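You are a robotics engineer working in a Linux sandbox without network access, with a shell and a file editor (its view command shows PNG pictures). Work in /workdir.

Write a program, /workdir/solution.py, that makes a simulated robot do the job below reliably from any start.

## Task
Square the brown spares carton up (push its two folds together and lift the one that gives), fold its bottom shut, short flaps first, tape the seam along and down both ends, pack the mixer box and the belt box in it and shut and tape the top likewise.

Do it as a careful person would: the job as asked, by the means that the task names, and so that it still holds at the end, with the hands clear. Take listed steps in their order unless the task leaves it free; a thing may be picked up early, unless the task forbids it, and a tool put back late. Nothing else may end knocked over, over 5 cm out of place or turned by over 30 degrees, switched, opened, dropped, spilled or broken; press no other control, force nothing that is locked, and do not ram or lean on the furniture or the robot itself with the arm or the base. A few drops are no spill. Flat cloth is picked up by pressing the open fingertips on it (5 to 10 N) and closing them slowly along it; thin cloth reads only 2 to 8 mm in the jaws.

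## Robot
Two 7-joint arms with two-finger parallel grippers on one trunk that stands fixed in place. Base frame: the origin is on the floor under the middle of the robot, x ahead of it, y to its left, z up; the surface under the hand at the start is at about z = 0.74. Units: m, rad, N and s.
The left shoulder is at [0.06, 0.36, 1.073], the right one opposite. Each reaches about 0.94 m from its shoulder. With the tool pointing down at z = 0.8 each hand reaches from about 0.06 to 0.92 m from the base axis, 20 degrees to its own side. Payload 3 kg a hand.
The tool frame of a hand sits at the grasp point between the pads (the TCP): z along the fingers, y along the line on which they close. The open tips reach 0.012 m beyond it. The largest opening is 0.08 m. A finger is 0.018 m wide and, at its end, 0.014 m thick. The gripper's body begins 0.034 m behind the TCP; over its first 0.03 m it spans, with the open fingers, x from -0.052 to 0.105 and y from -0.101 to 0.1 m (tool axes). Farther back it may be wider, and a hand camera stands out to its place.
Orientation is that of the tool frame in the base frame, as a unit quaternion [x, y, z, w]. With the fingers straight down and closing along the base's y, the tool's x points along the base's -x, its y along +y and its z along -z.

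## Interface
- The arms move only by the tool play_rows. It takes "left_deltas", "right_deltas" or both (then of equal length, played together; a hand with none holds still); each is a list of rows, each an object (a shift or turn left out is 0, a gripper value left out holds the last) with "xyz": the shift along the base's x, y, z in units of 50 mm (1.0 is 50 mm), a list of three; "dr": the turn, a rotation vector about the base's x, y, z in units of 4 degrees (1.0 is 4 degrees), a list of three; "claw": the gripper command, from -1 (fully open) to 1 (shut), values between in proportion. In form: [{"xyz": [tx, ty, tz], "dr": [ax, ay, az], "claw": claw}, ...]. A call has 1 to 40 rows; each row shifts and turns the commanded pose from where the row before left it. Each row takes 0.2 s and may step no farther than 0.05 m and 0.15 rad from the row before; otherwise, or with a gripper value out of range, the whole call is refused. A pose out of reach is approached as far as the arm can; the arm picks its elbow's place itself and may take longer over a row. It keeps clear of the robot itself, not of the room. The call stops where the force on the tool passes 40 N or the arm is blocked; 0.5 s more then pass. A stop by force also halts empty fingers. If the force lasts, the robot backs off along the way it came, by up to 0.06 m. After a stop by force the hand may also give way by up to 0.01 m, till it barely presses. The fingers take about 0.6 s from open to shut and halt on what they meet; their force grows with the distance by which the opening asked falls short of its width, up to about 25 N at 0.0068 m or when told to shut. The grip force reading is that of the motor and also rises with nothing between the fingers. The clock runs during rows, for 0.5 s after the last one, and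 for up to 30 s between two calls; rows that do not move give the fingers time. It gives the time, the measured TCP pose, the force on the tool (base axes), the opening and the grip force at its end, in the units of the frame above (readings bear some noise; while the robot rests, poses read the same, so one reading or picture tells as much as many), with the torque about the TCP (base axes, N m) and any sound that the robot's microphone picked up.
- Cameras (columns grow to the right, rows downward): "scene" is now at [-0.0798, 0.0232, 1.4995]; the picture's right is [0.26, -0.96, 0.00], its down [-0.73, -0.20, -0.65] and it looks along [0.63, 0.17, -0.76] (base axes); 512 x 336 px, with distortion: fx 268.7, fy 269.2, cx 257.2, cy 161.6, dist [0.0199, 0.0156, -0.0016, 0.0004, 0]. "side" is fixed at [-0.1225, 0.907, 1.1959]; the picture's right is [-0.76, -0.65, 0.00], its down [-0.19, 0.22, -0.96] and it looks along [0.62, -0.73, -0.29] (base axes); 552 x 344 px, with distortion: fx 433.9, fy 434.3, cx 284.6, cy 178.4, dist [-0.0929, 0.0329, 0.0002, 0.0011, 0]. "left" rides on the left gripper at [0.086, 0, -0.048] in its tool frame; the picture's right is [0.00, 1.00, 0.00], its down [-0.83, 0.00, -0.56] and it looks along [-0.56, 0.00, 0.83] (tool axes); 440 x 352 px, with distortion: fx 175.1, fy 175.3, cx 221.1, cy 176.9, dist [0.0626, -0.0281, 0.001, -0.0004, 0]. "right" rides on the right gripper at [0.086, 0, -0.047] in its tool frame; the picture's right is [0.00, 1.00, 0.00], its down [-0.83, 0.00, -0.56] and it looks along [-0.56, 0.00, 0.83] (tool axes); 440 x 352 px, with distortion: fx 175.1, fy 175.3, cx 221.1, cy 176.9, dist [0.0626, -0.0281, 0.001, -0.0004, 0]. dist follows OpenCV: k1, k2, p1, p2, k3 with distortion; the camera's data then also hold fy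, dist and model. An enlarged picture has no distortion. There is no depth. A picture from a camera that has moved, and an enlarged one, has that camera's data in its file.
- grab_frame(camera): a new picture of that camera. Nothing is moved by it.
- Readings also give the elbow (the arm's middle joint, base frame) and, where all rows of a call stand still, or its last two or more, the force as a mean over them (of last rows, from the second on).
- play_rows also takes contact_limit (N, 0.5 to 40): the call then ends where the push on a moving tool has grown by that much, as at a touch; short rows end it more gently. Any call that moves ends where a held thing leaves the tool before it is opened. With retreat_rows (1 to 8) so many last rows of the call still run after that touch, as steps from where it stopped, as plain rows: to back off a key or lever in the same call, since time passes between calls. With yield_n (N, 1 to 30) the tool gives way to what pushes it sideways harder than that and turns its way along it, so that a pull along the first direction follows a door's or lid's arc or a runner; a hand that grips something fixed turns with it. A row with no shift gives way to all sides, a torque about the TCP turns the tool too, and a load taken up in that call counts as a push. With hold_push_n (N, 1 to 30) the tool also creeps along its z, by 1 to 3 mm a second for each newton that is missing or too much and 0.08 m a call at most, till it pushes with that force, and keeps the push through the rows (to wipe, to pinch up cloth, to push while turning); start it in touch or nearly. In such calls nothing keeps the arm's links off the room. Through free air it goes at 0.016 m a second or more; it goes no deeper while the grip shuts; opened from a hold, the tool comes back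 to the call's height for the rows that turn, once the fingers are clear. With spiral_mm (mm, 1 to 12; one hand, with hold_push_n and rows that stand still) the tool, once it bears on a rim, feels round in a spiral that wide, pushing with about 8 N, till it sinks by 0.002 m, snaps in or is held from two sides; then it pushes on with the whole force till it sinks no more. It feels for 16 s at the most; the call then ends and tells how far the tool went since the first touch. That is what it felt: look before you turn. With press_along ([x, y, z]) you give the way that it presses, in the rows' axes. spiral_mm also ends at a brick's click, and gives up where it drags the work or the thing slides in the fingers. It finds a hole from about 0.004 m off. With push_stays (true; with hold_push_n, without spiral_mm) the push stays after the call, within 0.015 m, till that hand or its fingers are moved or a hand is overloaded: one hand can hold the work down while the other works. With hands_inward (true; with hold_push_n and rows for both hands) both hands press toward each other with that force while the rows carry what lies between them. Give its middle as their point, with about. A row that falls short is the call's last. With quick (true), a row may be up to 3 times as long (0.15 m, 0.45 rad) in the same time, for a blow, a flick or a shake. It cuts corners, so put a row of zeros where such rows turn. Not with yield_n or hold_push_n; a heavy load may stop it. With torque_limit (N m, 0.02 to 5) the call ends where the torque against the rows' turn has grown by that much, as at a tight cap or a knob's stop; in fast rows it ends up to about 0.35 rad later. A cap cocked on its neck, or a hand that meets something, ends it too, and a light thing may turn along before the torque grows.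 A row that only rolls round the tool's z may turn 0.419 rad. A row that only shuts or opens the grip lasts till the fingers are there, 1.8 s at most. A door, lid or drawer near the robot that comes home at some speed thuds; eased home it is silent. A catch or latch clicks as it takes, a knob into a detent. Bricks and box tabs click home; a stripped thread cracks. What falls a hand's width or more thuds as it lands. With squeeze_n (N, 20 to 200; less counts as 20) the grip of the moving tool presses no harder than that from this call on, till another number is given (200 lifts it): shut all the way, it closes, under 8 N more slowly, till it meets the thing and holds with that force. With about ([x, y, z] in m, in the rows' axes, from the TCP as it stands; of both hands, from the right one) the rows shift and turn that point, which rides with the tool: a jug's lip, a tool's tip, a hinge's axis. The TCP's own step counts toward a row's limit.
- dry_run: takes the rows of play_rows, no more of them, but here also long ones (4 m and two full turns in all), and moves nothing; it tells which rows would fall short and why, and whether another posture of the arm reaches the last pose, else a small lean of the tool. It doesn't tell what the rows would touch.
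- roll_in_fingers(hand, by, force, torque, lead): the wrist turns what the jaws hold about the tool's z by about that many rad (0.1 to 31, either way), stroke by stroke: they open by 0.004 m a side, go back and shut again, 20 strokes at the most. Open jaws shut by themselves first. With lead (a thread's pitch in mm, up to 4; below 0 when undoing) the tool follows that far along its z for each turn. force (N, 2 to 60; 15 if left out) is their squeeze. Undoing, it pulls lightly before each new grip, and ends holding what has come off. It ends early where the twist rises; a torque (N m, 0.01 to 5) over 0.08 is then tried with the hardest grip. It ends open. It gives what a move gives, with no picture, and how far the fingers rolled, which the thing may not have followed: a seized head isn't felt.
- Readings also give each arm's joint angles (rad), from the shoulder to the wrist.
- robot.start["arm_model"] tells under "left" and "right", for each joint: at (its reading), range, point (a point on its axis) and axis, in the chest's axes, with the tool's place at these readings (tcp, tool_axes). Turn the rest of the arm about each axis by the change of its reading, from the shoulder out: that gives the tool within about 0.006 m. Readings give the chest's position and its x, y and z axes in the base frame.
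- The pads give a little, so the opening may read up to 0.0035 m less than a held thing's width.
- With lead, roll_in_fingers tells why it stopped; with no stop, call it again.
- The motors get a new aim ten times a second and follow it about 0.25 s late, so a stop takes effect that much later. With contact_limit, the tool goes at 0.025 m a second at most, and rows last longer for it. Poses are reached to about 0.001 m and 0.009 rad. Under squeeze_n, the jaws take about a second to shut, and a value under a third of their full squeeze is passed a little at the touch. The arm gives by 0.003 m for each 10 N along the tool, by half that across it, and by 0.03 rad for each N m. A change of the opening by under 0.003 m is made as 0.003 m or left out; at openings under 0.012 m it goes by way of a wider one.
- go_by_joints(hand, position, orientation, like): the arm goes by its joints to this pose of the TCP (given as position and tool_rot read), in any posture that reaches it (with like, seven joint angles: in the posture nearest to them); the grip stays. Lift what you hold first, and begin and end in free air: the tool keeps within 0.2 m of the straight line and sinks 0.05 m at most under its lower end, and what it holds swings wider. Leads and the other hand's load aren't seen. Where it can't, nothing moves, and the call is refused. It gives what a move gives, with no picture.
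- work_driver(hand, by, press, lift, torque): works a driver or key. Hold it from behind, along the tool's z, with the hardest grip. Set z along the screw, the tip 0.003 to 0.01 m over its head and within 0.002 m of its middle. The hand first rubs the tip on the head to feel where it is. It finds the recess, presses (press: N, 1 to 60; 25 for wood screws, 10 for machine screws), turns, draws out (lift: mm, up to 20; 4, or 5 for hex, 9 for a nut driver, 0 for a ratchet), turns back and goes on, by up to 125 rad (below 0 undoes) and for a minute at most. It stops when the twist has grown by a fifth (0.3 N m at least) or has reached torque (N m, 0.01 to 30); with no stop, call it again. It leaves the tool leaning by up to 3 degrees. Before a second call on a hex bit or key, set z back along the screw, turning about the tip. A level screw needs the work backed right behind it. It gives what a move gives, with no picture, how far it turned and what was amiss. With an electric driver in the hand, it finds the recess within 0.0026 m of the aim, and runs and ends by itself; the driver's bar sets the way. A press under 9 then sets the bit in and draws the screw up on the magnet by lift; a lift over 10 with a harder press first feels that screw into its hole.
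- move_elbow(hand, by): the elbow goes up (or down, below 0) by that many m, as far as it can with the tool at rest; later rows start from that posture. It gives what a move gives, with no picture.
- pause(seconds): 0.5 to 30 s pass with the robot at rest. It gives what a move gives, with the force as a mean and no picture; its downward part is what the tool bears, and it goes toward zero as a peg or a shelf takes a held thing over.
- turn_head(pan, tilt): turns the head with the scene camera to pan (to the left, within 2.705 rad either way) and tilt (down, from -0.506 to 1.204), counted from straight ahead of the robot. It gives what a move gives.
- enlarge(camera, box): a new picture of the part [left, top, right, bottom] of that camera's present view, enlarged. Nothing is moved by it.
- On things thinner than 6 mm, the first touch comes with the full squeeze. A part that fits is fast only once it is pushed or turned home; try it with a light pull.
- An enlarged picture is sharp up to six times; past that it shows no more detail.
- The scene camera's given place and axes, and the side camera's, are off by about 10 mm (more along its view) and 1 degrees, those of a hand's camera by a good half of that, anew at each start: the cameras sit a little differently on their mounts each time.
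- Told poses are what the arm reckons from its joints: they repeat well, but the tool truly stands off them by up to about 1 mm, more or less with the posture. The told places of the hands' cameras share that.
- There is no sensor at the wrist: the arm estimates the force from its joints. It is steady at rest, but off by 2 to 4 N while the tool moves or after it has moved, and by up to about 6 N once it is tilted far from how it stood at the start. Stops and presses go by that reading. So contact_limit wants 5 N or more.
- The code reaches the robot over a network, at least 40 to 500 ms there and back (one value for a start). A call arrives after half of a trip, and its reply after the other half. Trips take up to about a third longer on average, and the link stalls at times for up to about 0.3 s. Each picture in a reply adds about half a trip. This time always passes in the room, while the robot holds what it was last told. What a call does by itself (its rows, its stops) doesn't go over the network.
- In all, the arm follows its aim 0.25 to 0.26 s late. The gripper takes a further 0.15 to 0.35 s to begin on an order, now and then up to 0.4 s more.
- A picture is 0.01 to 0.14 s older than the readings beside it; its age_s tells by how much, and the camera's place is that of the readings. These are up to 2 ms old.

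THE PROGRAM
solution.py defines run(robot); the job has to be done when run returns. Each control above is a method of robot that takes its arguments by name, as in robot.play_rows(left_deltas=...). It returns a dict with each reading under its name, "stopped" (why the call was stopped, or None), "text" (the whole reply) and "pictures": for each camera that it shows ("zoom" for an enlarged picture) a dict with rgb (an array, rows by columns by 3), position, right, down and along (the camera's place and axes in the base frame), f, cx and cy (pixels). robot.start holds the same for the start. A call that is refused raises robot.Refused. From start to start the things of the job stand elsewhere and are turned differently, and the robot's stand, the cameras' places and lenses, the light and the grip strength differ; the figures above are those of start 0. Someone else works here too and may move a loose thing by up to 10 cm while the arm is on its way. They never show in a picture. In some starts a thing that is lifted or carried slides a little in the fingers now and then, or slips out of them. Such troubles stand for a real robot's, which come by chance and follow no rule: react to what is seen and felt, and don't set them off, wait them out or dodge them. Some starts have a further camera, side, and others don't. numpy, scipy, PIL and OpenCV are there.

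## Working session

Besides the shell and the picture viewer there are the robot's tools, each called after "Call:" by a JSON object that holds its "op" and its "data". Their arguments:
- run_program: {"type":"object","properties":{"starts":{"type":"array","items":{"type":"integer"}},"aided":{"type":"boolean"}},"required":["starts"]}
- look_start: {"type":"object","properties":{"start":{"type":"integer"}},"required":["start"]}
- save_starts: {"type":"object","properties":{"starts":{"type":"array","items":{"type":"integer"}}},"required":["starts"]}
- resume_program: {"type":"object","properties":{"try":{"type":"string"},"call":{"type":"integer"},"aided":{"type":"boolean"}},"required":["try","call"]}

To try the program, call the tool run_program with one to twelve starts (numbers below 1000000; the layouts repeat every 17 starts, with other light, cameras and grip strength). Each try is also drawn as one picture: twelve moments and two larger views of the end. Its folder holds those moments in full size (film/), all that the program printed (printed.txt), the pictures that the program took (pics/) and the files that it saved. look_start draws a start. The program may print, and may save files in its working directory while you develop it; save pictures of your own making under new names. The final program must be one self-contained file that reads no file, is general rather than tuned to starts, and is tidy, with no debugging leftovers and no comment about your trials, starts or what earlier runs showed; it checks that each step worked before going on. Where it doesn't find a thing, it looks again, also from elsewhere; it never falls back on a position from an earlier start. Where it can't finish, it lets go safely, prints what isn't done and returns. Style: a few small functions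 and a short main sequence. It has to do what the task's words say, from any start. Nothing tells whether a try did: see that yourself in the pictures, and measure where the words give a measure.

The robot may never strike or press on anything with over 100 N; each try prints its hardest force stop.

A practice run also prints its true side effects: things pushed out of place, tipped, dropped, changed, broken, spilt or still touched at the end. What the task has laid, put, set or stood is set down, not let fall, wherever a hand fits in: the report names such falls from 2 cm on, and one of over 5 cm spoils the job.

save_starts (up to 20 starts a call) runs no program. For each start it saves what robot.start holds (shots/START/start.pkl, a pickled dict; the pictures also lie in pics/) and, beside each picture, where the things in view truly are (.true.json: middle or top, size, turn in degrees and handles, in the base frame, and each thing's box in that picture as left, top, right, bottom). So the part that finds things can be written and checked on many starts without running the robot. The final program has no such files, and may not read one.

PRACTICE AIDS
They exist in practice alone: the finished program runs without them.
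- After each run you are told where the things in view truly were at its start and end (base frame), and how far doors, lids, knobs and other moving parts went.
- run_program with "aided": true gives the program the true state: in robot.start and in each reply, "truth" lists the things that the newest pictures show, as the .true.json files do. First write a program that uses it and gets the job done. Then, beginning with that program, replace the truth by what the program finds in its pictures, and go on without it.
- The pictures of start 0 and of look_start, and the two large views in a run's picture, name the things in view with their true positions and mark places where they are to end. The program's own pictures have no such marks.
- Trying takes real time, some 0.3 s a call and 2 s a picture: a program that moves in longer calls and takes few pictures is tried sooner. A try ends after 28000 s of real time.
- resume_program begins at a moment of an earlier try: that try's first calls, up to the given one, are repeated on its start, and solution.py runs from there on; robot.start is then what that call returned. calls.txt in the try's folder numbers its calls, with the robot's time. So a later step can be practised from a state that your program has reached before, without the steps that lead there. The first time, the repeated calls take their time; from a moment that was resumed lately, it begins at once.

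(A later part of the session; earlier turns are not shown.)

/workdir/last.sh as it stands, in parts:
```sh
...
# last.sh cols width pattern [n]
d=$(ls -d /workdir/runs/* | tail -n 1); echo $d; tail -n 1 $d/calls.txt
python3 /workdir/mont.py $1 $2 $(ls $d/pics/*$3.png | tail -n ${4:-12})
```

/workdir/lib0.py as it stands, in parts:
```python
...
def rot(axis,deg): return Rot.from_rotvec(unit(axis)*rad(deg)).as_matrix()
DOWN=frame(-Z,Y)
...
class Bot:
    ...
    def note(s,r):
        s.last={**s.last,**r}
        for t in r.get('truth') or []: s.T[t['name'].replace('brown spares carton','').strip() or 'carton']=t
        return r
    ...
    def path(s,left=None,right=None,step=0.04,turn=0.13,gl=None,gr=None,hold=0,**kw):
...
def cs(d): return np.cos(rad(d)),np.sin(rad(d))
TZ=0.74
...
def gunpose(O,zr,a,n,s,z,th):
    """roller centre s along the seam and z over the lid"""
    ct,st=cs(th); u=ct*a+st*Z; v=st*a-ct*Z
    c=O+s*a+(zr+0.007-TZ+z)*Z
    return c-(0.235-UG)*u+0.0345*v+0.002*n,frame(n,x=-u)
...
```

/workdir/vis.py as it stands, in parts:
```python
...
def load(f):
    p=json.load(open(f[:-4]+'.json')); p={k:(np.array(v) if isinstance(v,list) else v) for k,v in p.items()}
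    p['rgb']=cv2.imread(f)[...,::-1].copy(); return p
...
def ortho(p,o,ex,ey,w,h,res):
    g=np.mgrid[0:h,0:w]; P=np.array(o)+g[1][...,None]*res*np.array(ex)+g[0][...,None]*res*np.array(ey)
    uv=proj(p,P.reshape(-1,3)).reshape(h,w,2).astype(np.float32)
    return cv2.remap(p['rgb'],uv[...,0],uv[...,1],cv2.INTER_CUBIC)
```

```bash
cd /workdir; cat > layouts.py <<'E'
import json,glob,numpy as np
L={}
for i in range(17):
    T={}
    for f in glob.glob('/workdir/shots/%d/pics/*.true.json'%i):
        for t in json.load(open(f))['things']: T[t['name']]=t
    L[i]=T
if __name__=='__main__':
    for i,T in L.items():
        s='%2d'%i
        for k in ('brown spares carton','mixer box','belt box','red tape gun','leaflet'):
            t=T.get(k); s+=' | %s'%('%.2f %5.2f %4d'%(*t['centre'][:2],t['yaw']) if t else '      -        ')
        print(s,[(k,T[k]['centre'][:2]) for k in T if 'carton' not in k and k not in ('mixer box','belt box','red tape gun','leaflet')])
E
python3 layouts.py
python3 - <<'E'
import sys; sys.path.insert(0,'/workdir')
from layouts import L
from vis import *
import pickle
ims=[]
for i in range(17):
    p=load('/workdir/shots/%d/pics/000_scene.png'%i)
    im=ortho(p,[1.1,0.6,0.74],[0,-1,0],[-1,0,0],330,230,0.004)[...,::-1].copy()
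    P=lambda x,y:(int((0.6-y)/0.004),int((1.1-x)/0.004))
    for k,t in L[i].items():
        if 'carton' in k and k!='brown spares carton': continue
        c=np.array(t['centre'][:2]); a=np.radians(t['yaw']); e=np.array([np.cos(a),np.sin(a)]); f=np.array([-e[1],e[0]]); sx,sy=t['size'][:2]
        if k=='brown spares carton': c=c+0.075*e; sx,sy=0.37,0.252
        cv2.polylines(im,[np.array([P(*(c+e*sx/2*u+f*sy/2*v)) for u,v in ((1,1),(1,-1),(-1,-1),(-1,1))])],True,(0,255,0),1)
    for x in (0.4,0.6,0.8): cv2.drawMarker(im,P(x,0),(0,0,255),0,6)
    cv2.putText(im,str(i),(3,14),0,0.5,(0,255,255),1); ims.append(im)
ims.append(ims[0]*0); ims+= [ims[0]*0]*2
cv2.imwrite('/workdir/pics/layouts.png',np.vstack([np.hstack(ims[k:k+5]) for k in range(0,20,5)]))
E
```

```text
 0 | 0.59 -0.00  -15 | 0.66  0.24 -178 | 0.44  0.29  155 | 0.54 -0.28    8 |       -         []
 1 | 0.58 -0.04  -90 | 0.56  0.24   63 | 0.74  0.25   80 | 0.62 -0.44   10 |       -         []
 2 | 0.65  0.01  -83 | 0.47  0.14   94 | 0.59  0.25   57 | 0.67 -0.38   24 |       -         []
 3 | 0.57 -0.13 -109 | 0.49  0.12  168 | 0.69  0.08   16 | 0.57 -0.57   22 | 0.97 -0.22  -98 [('invoice binder', [0.99, 0.33])]
 4 | 0.60 -0.13  -72 | 0.60  0.20  153 | 0.50  0.07   49 | 0.62 -0.51   -9 | 0.94 -0.17  -93 []
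 5 | 0.67 -0.10  -73 | 0.70  0.18  -11 | 0.55  0.22  -42 | 0.60 -0.45    0 |       -         []
 6 | 0.58 -0.14  -90 | 0.67  0.18  172 | 0.48  0.05  154 | 0.62 -0.54   10 |       -         []
 7 | 0.53 -0.12  -73 | 0.40  0.10 -134 | 0.59  0.10  107 |       -         |       -         [('invoice binder', [0.94, 0.33])]
 8 | 0.65  0.04  -68 | 0.53  0.24  154 | 0.71  0.26  -93 | 0.66 -0.40  -13 |       -         []
 9 | 0.43 -0.07  -80 | 0.65  0.17    5 | 0.47  0.13  120 | 0.52 -0.45   34 | 0.87 -0.04 -103 [('invoice binder', [0.94, 0.43])]
10 | 0.55 -0.14  -88 | 0.53  0.22  -85 | 0.66  0.08 -141 | 0.64 -0.52   35 |       -         []
11 |       -         | 0.48  0.20   45 | 0.54  0.07   44 | 0.57 -0.54   19 | 0.88 -0.18  -74 [('invoice binder', [0.89, 0.33])]
12 | 0.53 -0.15  -90 | 0.37  0.06  103 | 0.55  0.08  134 | 0.58 -0.53    6 |       -         [('invoice binder', [0.89, 0.33])]
13 | 0.60 -0.15  -80 | 0.67  0.07  -23 | 0.80 -0.12 -169 | 0.69 -0.55    9 |       -         []
14 | 0.37 -0.12  -94 | 0.30  0.12  -85 | 0.56  0.06  164 | 0.49 -0.48   23 | 0.84 -0.14  -87 [('invoice binder', [0.89, 0.33])]
15 | 0.66 -0.07 -115 | 0.49  0.15  -90 | 0.63  0.23  101 | 0.58 -0.53   26 |       -         []
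16 | 0.43 -0.12 -111 | 0.33  0.16 -162 | 0.55  0.09 -157 | 0.41 -0.51   22 | 0.84 -0.11  -89 [('invoice binder', [0.84, 0.33])]
```

View /workdir/pics/layouts.png

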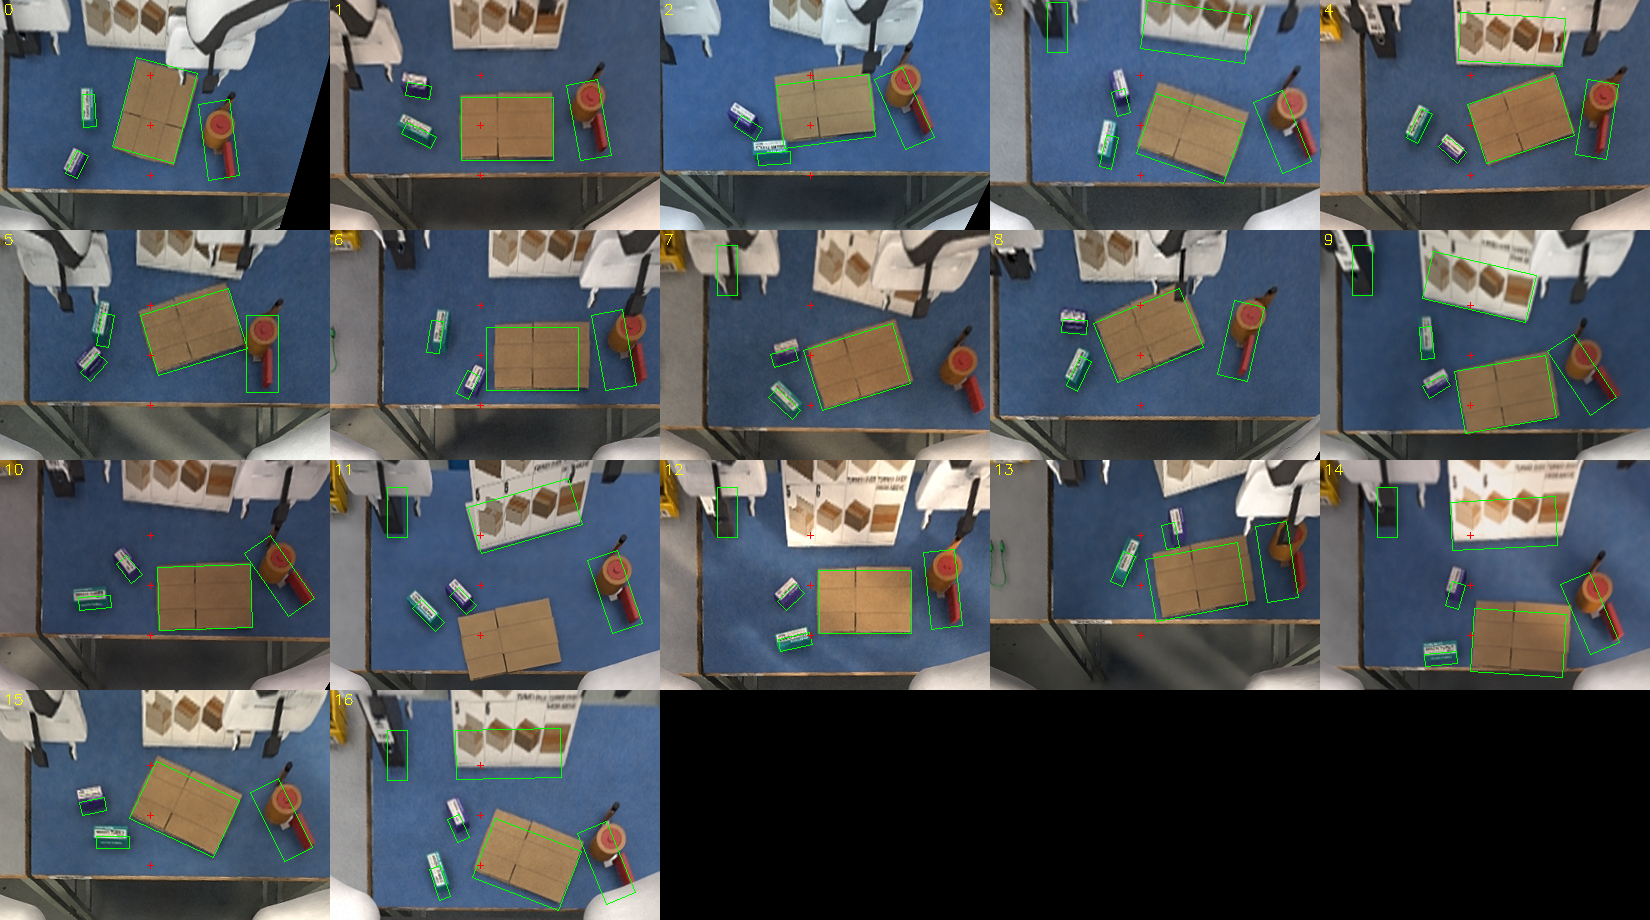

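```bash
cd /workdir
cat > kin.py <<'E'
import pickle,numpy as np
from scipy.spatial.transform import Rotation as Rot
S=pickle.load(open('/workdir/shots/1/start.pkl','rb')); CH=np.array([0,0,1.073])
class Arm:
    def __init__(s,h):
        m=S['arm_model'][h]; s.at=np.array(m['at']); s.lim=np.array(m['range']); s.pt=np.array(m['point'])+CH; s.ax=np.array(m['axis']); s.ax/=np.linalg.norm(s.ax,axis=1)[:,None]
        s.tcp=np.array(m['tcp'])+CH; s.R=Rot.from_matrix(np.array(m['tool_axes']).T).as_matrix(); s.home=s.at.copy()
    def fk(s,q):
        R=np.eye(3); t=np.zeros(3); P=[];A=[]
        Q=Rot.from_rotvec(s.ax*(q-s.at)[:,None]).as_matrix()
        for i in range(7):
            P.append(R@s.pt[i]+t); A.append(R@s.ax[i]); t=t+R@(s.pt[i]-Q[i]@s.pt[i]); R=R@Q[i]
        return R@s.tcp+t,R@s.R,np.array(P),np.array(A)
    def ik(s,q,p,R,it=12,null=0.0):
        q=q.copy()
        for _ in range(it):
            p0,R0,P,A=s.fk(q); e=np.r_[p-p0,Rot.from_matrix(R@R0.T).as_rotvec()]
            J=np.vstack([np.cross(A,p0-P).T,A.T]); Ji=J.T@np.linalg.inv(J@J.T+1e-5*np.eye(6))
            g=np.exp(-(q-s.lim[:,0])/0.25)-np.exp(-(s.lim[:,1]-q)/0.25)
            q=q+Ji@e+null*(np.eye(7)-Ji@J)@np.clip(g,-1,1)
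            if np.abs(e).max()<1e-4 and not null: break
        return q
    def follow(s,q,W,null=0.0):
        out=[]; p0,R0=s.fk(q)[:2]
        for p,R in W:
            rv=Rot.from_matrix(R@R0.T).as_rotvec(); k=int(max(1,np.linalg.norm(p-p0)/0.04,np.linalg.norm(rv)/0.13))
            for f in np.arange(1,k+1)/k: q=s.ik(q,p0+f*(p-p0),Rot.from_rotvec(rv*f).as_matrix()@R0,3,null)
            q=s.ik(q,p,R); out.append(q); p0,R0=p,R
        return np.array(out)
    def margin(s,Q):
        m=np.minimum(Q-s.lim[:,0],s.lim[:,1]-Q); i=np.unravel_index(m.argmin(),m.shape); return '%5.2f(j%d,w%d)'%(m.min(),i[1]+1,i[0])
E
cat > /tmp/k1.py <<'E'
import sys; sys.path.insert(0,'/workdir')
from kin import *; from lib0 import *
A=Arm('right')
for O in ([0.58,-0.06],[0.47,-0.1],[0.47,-0.2],[0.62,-0.2],[0.65,-0.05]):
  for zr in (0.913,0.841):
    s='%s %.2f '%(O,zr)
    for sig in (45,60,75,90,105):
        n=np.array([*cs(sig),0]); a=np.cross(Z,n); U=(np.array([*O,TZ]),zr,a,n); G=lambda s,z,th:gunpose(*U,s,z,th)
        W=[(np.array([0.55,-0.48,0.77]),rot(Z,10)@DOWN),(np.array([0.55,-0.48,1.0]),rot(Z,10)@DOWN),G(-0.15,0,-70),G(-0.125,-0.045,-65),G(-0.11,0.01,-80),G(0,0.01,-100),G(0.11,0.01,-135),G(0.125,-0.045,-145),G(0.125,-0.045,-110)]
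        Q=A.follow(A.home,W); s+=A.margin(Q)
        if O==[0.58,-0.06] and zr>0.9 and sig in (45,90): print(Q[2:].round(2))
    print(s)
E
python3 /tmp/k1.py
```

```text
[[-0.06  0.3   0.11  2.    2.18  0.97  0.99]
 [-0.07  0.37  0.11  2.03  2.23  1.03  0.97]
 [ 0.    0.14  0.14  2.15  2.28  0.91  0.77]
 [ 0.16 -0.1   0.3   2.39  2.67  0.79  0.2 ]
 [ 0.31 -0.11  0.61  2.47  3.33  0.8  -0.85]
 [ 0.34  0.12  0.68  2.49  3.41  1.05 -1.17]
 [ 0.21 -0.07  0.58  2.5   3.15  0.87 -0.31]]
[[ 0.02  0.97  0.23  1.    1.45  1.36  1.53]
 [ 0.01  0.99  0.24  1.08  1.46  1.36  1.52]
 [-0.05  0.66  0.27  1.46  1.51  1.34  1.21]
 [-0.12  0.14  0.34  2.16  1.68  1.38  0.66]
 [-0.04 -0.44  0.39  2.85  1.92  1.48 -0.07]
 [-0.03 -0.3   0.45  2.95  1.98  1.5  -0.49]
 [-0.09 -0.17  0.38  2.67  1.84  1.45  0.28]]
[0.58, -0.06] 0.91 -0.55(j5,w7)-0.17(j5,w7) 0.13(j4,w7) 0.08(j4,w7) 0.01(j2,w6)
[0.58, -0.06] 0.84 -0.49(j5,w7)-0.12(j5,w7) 0.18(j4,w7) 0.16(j4,w7) 0.08(j2,w3)
[0.47, -0.1] 0.91 -0.87(j5,w7)-0.54(j5,w7)-0.18(j4,w7)-0.33(j4,w7)-0.12(j4,w7)
[0.47, -0.1] 0.84 -0.71(j5,w7)-0.44(j5,w7)-0.14(j4,w6)-0.18(j4,w6)-0.03(j4,w7)
[0.47, -0.2] 0.91 -0.77(j5,w7)-0.47(j5,w7)-0.42(j4,w6)-0.34(j4,w7) 0.00(j4,w7)
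[0.47, -0.2] 0.84 -0.70(j5,w7)-0.35(j5,w7)-0.39(j4,w6)-0.18(j4,w7) 0.06(j4,w7)
[0.62, -0.2] 0.91 -0.22(j5,w7) 0.09(j4,w7) 0.03(j4,w7)-2.17(j4,w7)-116.35(j4,w4)
[0.62, -0.2] 0.84 -0.18(j5,w7) 0.14(j4,w7) 0.10(j4,w7)-2.10(j4,w7)-99.32(j5,w4)
[0.65, -0.05] 0.91 -0.42(j5,w7)-0.01(j5,w7) 0.32(j4,w7)-53.61(j1,w3)-175.18(j4,w3)
[0.65, -0.05] 0.84 -0.37(j5,w7) 0.03(j5,w7) 0.37(j4,w7)-72.44(j7,w7)-140.03(j4,w7)/workdir/kin.py:19: RuntimeWarning: overflow encountered in exp
  g=np.exp(-(q-s.lim[:,0])/0.25)-np.exp(-(s.lim[:,1]-q)/0.25)
```

```bash
cd /workdir; cat > /tmp/k1.py <<'E'
import sys,warnings; sys.path.insert(0,'/workdir'); warnings.simplefilter('ignore')
from kin import *; from lib0 import *
A=Arm('right')
print('sig 50 58 66 74 82')
for ox in (0.5,0.54,0.58,0.62):
  for oy in (-0.07,-0.14,-0.21):
    zr=0.913; s='%.2f %.2f '%(ox,oy)
    for sig in (50,58,66,74,82):
        n=np.array([*cs(sig),0]); a=np.cross(Z,n); U=(np.array([ox,oy,TZ]),zr,a,n); G=lambda s,z,th:gunpose(*U,s,z,th)
        W=[(np.array([0.55,-0.48,0.77]),rot(Z,10)@DOWN),(np.array([0.55,-0.48,1.0]),rot(Z,10)@DOWN),G(-0.14,0.03,-88),G(-0.125,-0.045,-88),G(-0.11,0.01,-88),G(0,0.01,-100),G(0.11,0.01,-120),G(0.125,-0.045,-132),G(0.14,-0.045,-110)]
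        Q=A.follow(A.home,W); s+=A.margin(Q)
    print(s)
E
python3 /tmp/k1.py
```

```text
sig 50 58 66 74 82
0.50 -0.07 -0.55(j5,w7)-0.34(j5,w7)-0.10(j5,w7)-0.00(j4,w7)-0.07(j4,w7)
0.50 -0.14 -0.44(j5,w7)-0.22(j5,w7)-0.09(j4,w7)-0.17(j4,w7)-0.20(j4,w7)
0.50 -0.21 -0.30(j5,w7)-0.16(j4,w7)-0.26(j4,w7)-0.31(j4,w7)-0.24(j4,w7)
0.54 -0.07 -0.43(j5,w7)-0.21(j5,w7) 0.03(j5,w7) 0.08(j4,w7) 0.04(j4,w7)
0.54 -0.14 -0.31(j5,w7)-0.07(j5,w7)-0.00(j4,w7)-0.06(j4,w7)-0.07(j4,w7)
0.54 -0.21 -0.14(j5,w7)-0.07(j4,w7)-0.14(j4,w7)-0.15(j4,w7)-0.09(j4,w7)
0.58 -0.07 -0.33(j5,w7)-0.10(j5,w7) 0.15(j5,w7) 0.18(j4,w7) 0.14(j4,w7)
0.58 -0.14 -0.19(j5,w7) 0.05(j5,w7) 0.10(j4,w7) 0.05(j4,w7) 0.06(j4,w7)
0.58 -0.21 -0.02(j5,w7) 0.04(j4,w7)-0.02(j4,w7)-0.02(j4,w7) 0.04(j4,w7)
0.62 -0.07 -0.23(j5,w7)-0.00(j5,w7) 0.24(j5,w7) 0.28(j4,w7) 0.25(j4,w7)
0.62 -0.14 -0.10(j5,w7) 0.15(j5,w7) 0.20(j4,w7) 0.17(j4,w7) 0.18(j4,w7)
0.62 -0.21  0.07(j5,w7) 0.15(j4,w7) 0.10(j4,w7) 0.11(j4,w7) 0.16(j4,w7)
```

```bash
cd /workdir; cat > /tmp/k1.py <<'E'
import sys,warnings; sys.path.insert(0,'/workdir'); warnings.simplefilter('ignore')
from kin import *; from lib0 import *
A=Arm('right')
for beta in (20,30):
 print(beta,'sig 0 15 30 45 60 75')
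 for ox in (0.5,0.56,0.62):
  for oy in (-0.07,-0.18):
   for zr in (0.913,0.841):
    s='%.2f %.2f %.2f '%(ox,oy,zr)
    for sig in (0,15,30,45,60,75):
        n=np.array([*cs(sig),0]); a=np.cross(Z,n); U=(np.array([ox,oy,TZ]),zr,a,n); G=lambda s,z,th:gunpose(*U,s,z,th)
        W=[(np.array([0.55,-0.48,0.77]),rot(Z,10)@DOWN),(np.array([0.55,-0.48,1.0]),rot(Z,10)@DOWN),G(-0.14,0.03,-88),G(-0.125,-0.045,-88),G(-0.11,0.01,-88),G(0,0.01,-100),G(0.11,0.01,-120),G(0.125,-0.045,-132),G(0.14,-0.045,-110)]
        W=[(p,R@rot(Y,-beta)) for p,R in W]
        Q=A.follow(A.home,W); s+=A.margin(Q)
    print(s)
print(W[0][1][:,2])
E
python3 /tmp/k1.py
```

```text
20 sig 0 15 30 45 60 75
0.50 -0.07 0.91 -0.23(j6,w3)-0.17(j5,w8)-0.09(j5,w8)-0.03(j5,w7)-0.03(j5,w7) 0.05(j4,w7)
0.50 -0.07 0.84 -0.42(j6,w3)-1.02(j5,w8)-0.81(j5,w7)-0.59(j5,w7)-0.40(j5,w7)-0.20(j5,w7)
0.50 -0.18 0.91 -0.42(j6,w3)-0.04(j5,w8) 0.06(j5,w7) 0.03(j5,w7)-0.00(j4,w8)-0.28(j4,w7)
0.50 -0.18 0.84 -0.74(j6,w3)-0.74(j5,w8)-0.58(j5,w7)-0.46(j5,w7)-0.36(j5,w7)-0.26(j4,w7)
0.56 -0.07 0.91 -0.27(j6,w3)-0.49(j5,w8)-0.38(j5,w7)-0.22(j5,w7)-0.06(j5,w7) 0.13(j4,w7)
0.56 -0.07 0.84 -0.43(j6,w3)-2.09(j5,w7)-1.19(j5,w6)-0.83(j5,w7)-0.35(j5,w7)-0.03(j5,w7)
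0.56 -0.18 0.91 -0.44(j6,w3)-0.30(j5,w8)-0.17(j5,w7)-0.09(j5,w7) 0.07(j5,w7)-0.13(j4,w7)
0.56 -0.18 0.84 -0.70(j6,w3)-1.27(j5,w7)-0.80(j5,w7)-0.48(j5,w7)-0.21(j5,w7)-0.12(j4,w7)
0.62 -0.07 0.91 -0.28(j6,w3)-1.42(j5,w6)-1.28(j5,w6)-0.72(j5,w7)-0.04(j5,w7) 0.25(j4,w7)
0.62 -0.07 0.84 -0.42(j6,w3)-1.36(j5,w6)-1.12(j5,w6)-0.79(j5,w7)-0.26(j5,w7) 0.20(j5,w7)
0.62 -0.18 0.91 -0.46(j6,w3)-0.90(j5,w7)-0.48(j5,w7)-0.15(j5,w7) 0.13(j5,w7) 0.04(j4,w7)
0.62 -0.18 0.84 -0.65(j6,w3)-1.25(j5,w6)-0.93(j5,w7)-0.47(j5,w7)-0.06(j5,w7) 0.05(j4,w7)
30 sig 0 15 30 45 60 75
0.50 -0.07 0.91 -1.23(j3,w8)-1.97(j3,w7)-1.75(j3,w7)-1.73(j3,w7)-1.45(j3,w7)-0.97(j3,w7)
0.50 -0.07 0.84 -1.23(j3,w8)-1.84(j5,w6)-1.62(j5,w6)-1.33(j5,w7)-0.92(j5,w7)-0.64(j3,w7)
0.50 -0.18 0.91 -1.28(j3,w8)-2.05(j3,w7)-1.79(j3,w7)-1.59(j3,w7)-1.24(j3,w7)-0.55(j3,w7)
0.50 -0.18 0.84 -1.69(j3,w6)-1.78(j5,w6)-1.49(j5,w7)-1.18(j3,w7)-0.93(j3,w7)-0.57(j3,w7)
0.56 -0.07 0.91 -0.87(j3,w8)-1.64(j1,w7)-1.75(j5,w6)-1.34(j5,w7)-1.03(j3,w7)-0.59(j3,w7)
0.56 -0.07 0.84 -0.86(j3,w8)-1.89(j5,w7)-1.61(j5,w7)-1.20(j5,w7)-0.75(j5,w7)-0.30(j3,w7)
0.56 -0.18 0.91 -0.85(j3,w7)-1.75(j3,w7)-1.72(j3,w7)-1.43(j3,w7)-0.91(j3,w7)-0.27(j3,w7)
0.56 -0.18 0.84 -0.92(j3,w8)-1.64(j5,w7)-1.36(j5,w7)-0.96(j5,w7)-0.48(j3,w7)-0.18(j3,w7)
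0.62 -0.07 0.91 -0.59(j3,w8)-0.95(j5,w8)-0.48(j5,w8)-1.28(j5,w6)-0.66(j5,w7)-0.24(j3,w7)
0.62 -0.07 0.84 -0.55(j3,w8)-0.48(j5,w8)-0.63(j5,w7)-1.06(j5,w7)-0.59(j5,w7)-0.06(j3,w7)
0.62 -0.18 0.91 -0.46(j3,w7)-1.77(j5,w6)-1.44(j5,w6)-0.90(j5,w7)-0.53(j3,w7)-0.02(j3,w7)
0.62 -0.18 0.84 -0.48(j3,w7)-0.94(j5,w7)-1.28(j5,w7)-0.83(j5,w7)-0.29(j5,w7) 0.07(j3,w7)
[ 0.4924  0.0868 -0.866 ]
```

```bash
cd /workdir; cat > /tmp/k1.py <<'E'
import sys,warnings; sys.path.insert(0,'/workdir'); warnings.simplefilter('ignore')
from kin import *; from lib0 import *
A=Arm('right')
print('sig 70 85 100 115 130')
for ox in (0.5,0.55,0.6):
  for oy in (-0.07,-0.18):
   for zr in (0.913,0.841):
    s='%.2f %.2f %.2f '%(ox,oy,zr)
    for sig in (70,85,100,115,130):
        n=np.array([*cs(sig),0]); a=np.cross(Z,n); U=(np.array([ox,oy,TZ]),zr,a,n); G=lambda s,z,th:gunpose(*U,s,z,th)
        W=[(np.array([0.55,-0.48,0.77]),rot(Z,10)@DOWN),(np.array([0.55,-0.48,1.0]),rot(Z,10)@DOWN),G(-0.14,0.03,-88),G(-0.125,-0.045,-88),G(-0.11,0.01,-88),G(0,0.01,-100),G(0.11,0.01,-120),G(0.125,-0.045,-132),G(0.14,-0.045,-110)]
        Q=A.follow(A.home,W,0.1); s+=A.margin(Q)
        if (ox,oy,zr,sig)==(0.55,-0.18,0.841,100): print(Q[2:].round(2),[A.fk(q)[2][3].round(2) for q in Q[2:]])
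    print(s)
E
python3 /tmp/k1.py
```

```text
sig 70 85 100 115 130
0.50 -0.07 0.91  0.03(j5,w7)-0.08(j4,w7) 0.00(j4,w7) 0.23(j4,w7) 0.51(j4,w7)
0.50 -0.07 0.84  0.05(j5,w7)-0.02(j4,w7) 0.06(j4,w7) 0.26(j4,w7) 0.52(j4,w7)
0.50 -0.18 0.91 -0.23(j4,w7)-0.21(j4,w7) 0.04(j4,w7) 0.32(j4,w7) 0.61(j4,w7)
0.50 -0.18 0.84 -0.18(j4,w7)-0.12(j4,w7) 0.08(j4,w7) 0.34(j4,w7) 0.62(j4,w7)
0.55 -0.07 0.91  0.14(j4,w7) 0.06(j4,w7) 0.16(j4,w7) 0.38(j4,w7) 0.42(j4,w2)
0.55 -0.07 0.84  0.16(j4,w7) 0.11(j4,w7) 0.21(j4,w7) 0.41(j4,w7) 0.42(j2,w3)
0.55 -0.18 0.91 -0.08(j4,w7)-0.03(j4,w7) 0.18(j4,w7) 0.46(j4,w7) 0.69(j4,w0)
[[-0.1   0.71  0.13  1.46  1.4   1.67  1.01]
 [-0.1   0.78  0.12  1.51  1.38  1.65  0.89]
 [-0.11  0.65  0.13  1.6   1.4   1.67  0.93]
 [-0.17  0.26  0.11  2.18  1.37  1.7   0.52]
 [-0.25 -0.13  0.05  2.71  1.26  1.77  0.01]
 [-0.27  0.    0.03  2.81  1.18  1.7  -0.43]
 [-0.24  0.02  0.06  2.68  1.25  1.72  0.06]] [array([ 0.33, -0.38,  1.26]), array([ 0.34, -0.38,  1.24]), array([ 0.32, -0.38,  1.28]), array([ 0.22, -0.38,  1.36]), array([ 0.1 , -0.37,  1.4 ]), array([ 0.14, -0.38,  1.39]), array([ 0.15, -0.38,  1.39])]
0.55 -0.18 0.84 -0.04(j4,w7) 0.03(j4,w7) 0.22(j4,w7) 0.48(j4,w7) 0.63(j2,w3)
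0.60 -0.07 0.91  0.26(j4,w7) 0.20(j4,w7) 0.31(j4,w7) 0.33(j2,w3)-92.44(j5,w4)
0.60 -0.07 0.84  0.28(j4,w7) 0.25(j4,w7) 0.35(j4,w7) 0.29(j2,w3)-55.94(j2,w4)
0.60 -0.18 0.91  0.07(j4,w7) 0.13(j4,w7) 0.33(j4,w7) 0.51(j4,w2)-60.14(j7,w3)
0.60 -0.18 0.84  0.11(j4,w7) 0.18(j4,w7) 0.37(j4,w7) 0.54(j2,w3)-2.22(j4,w2)
```

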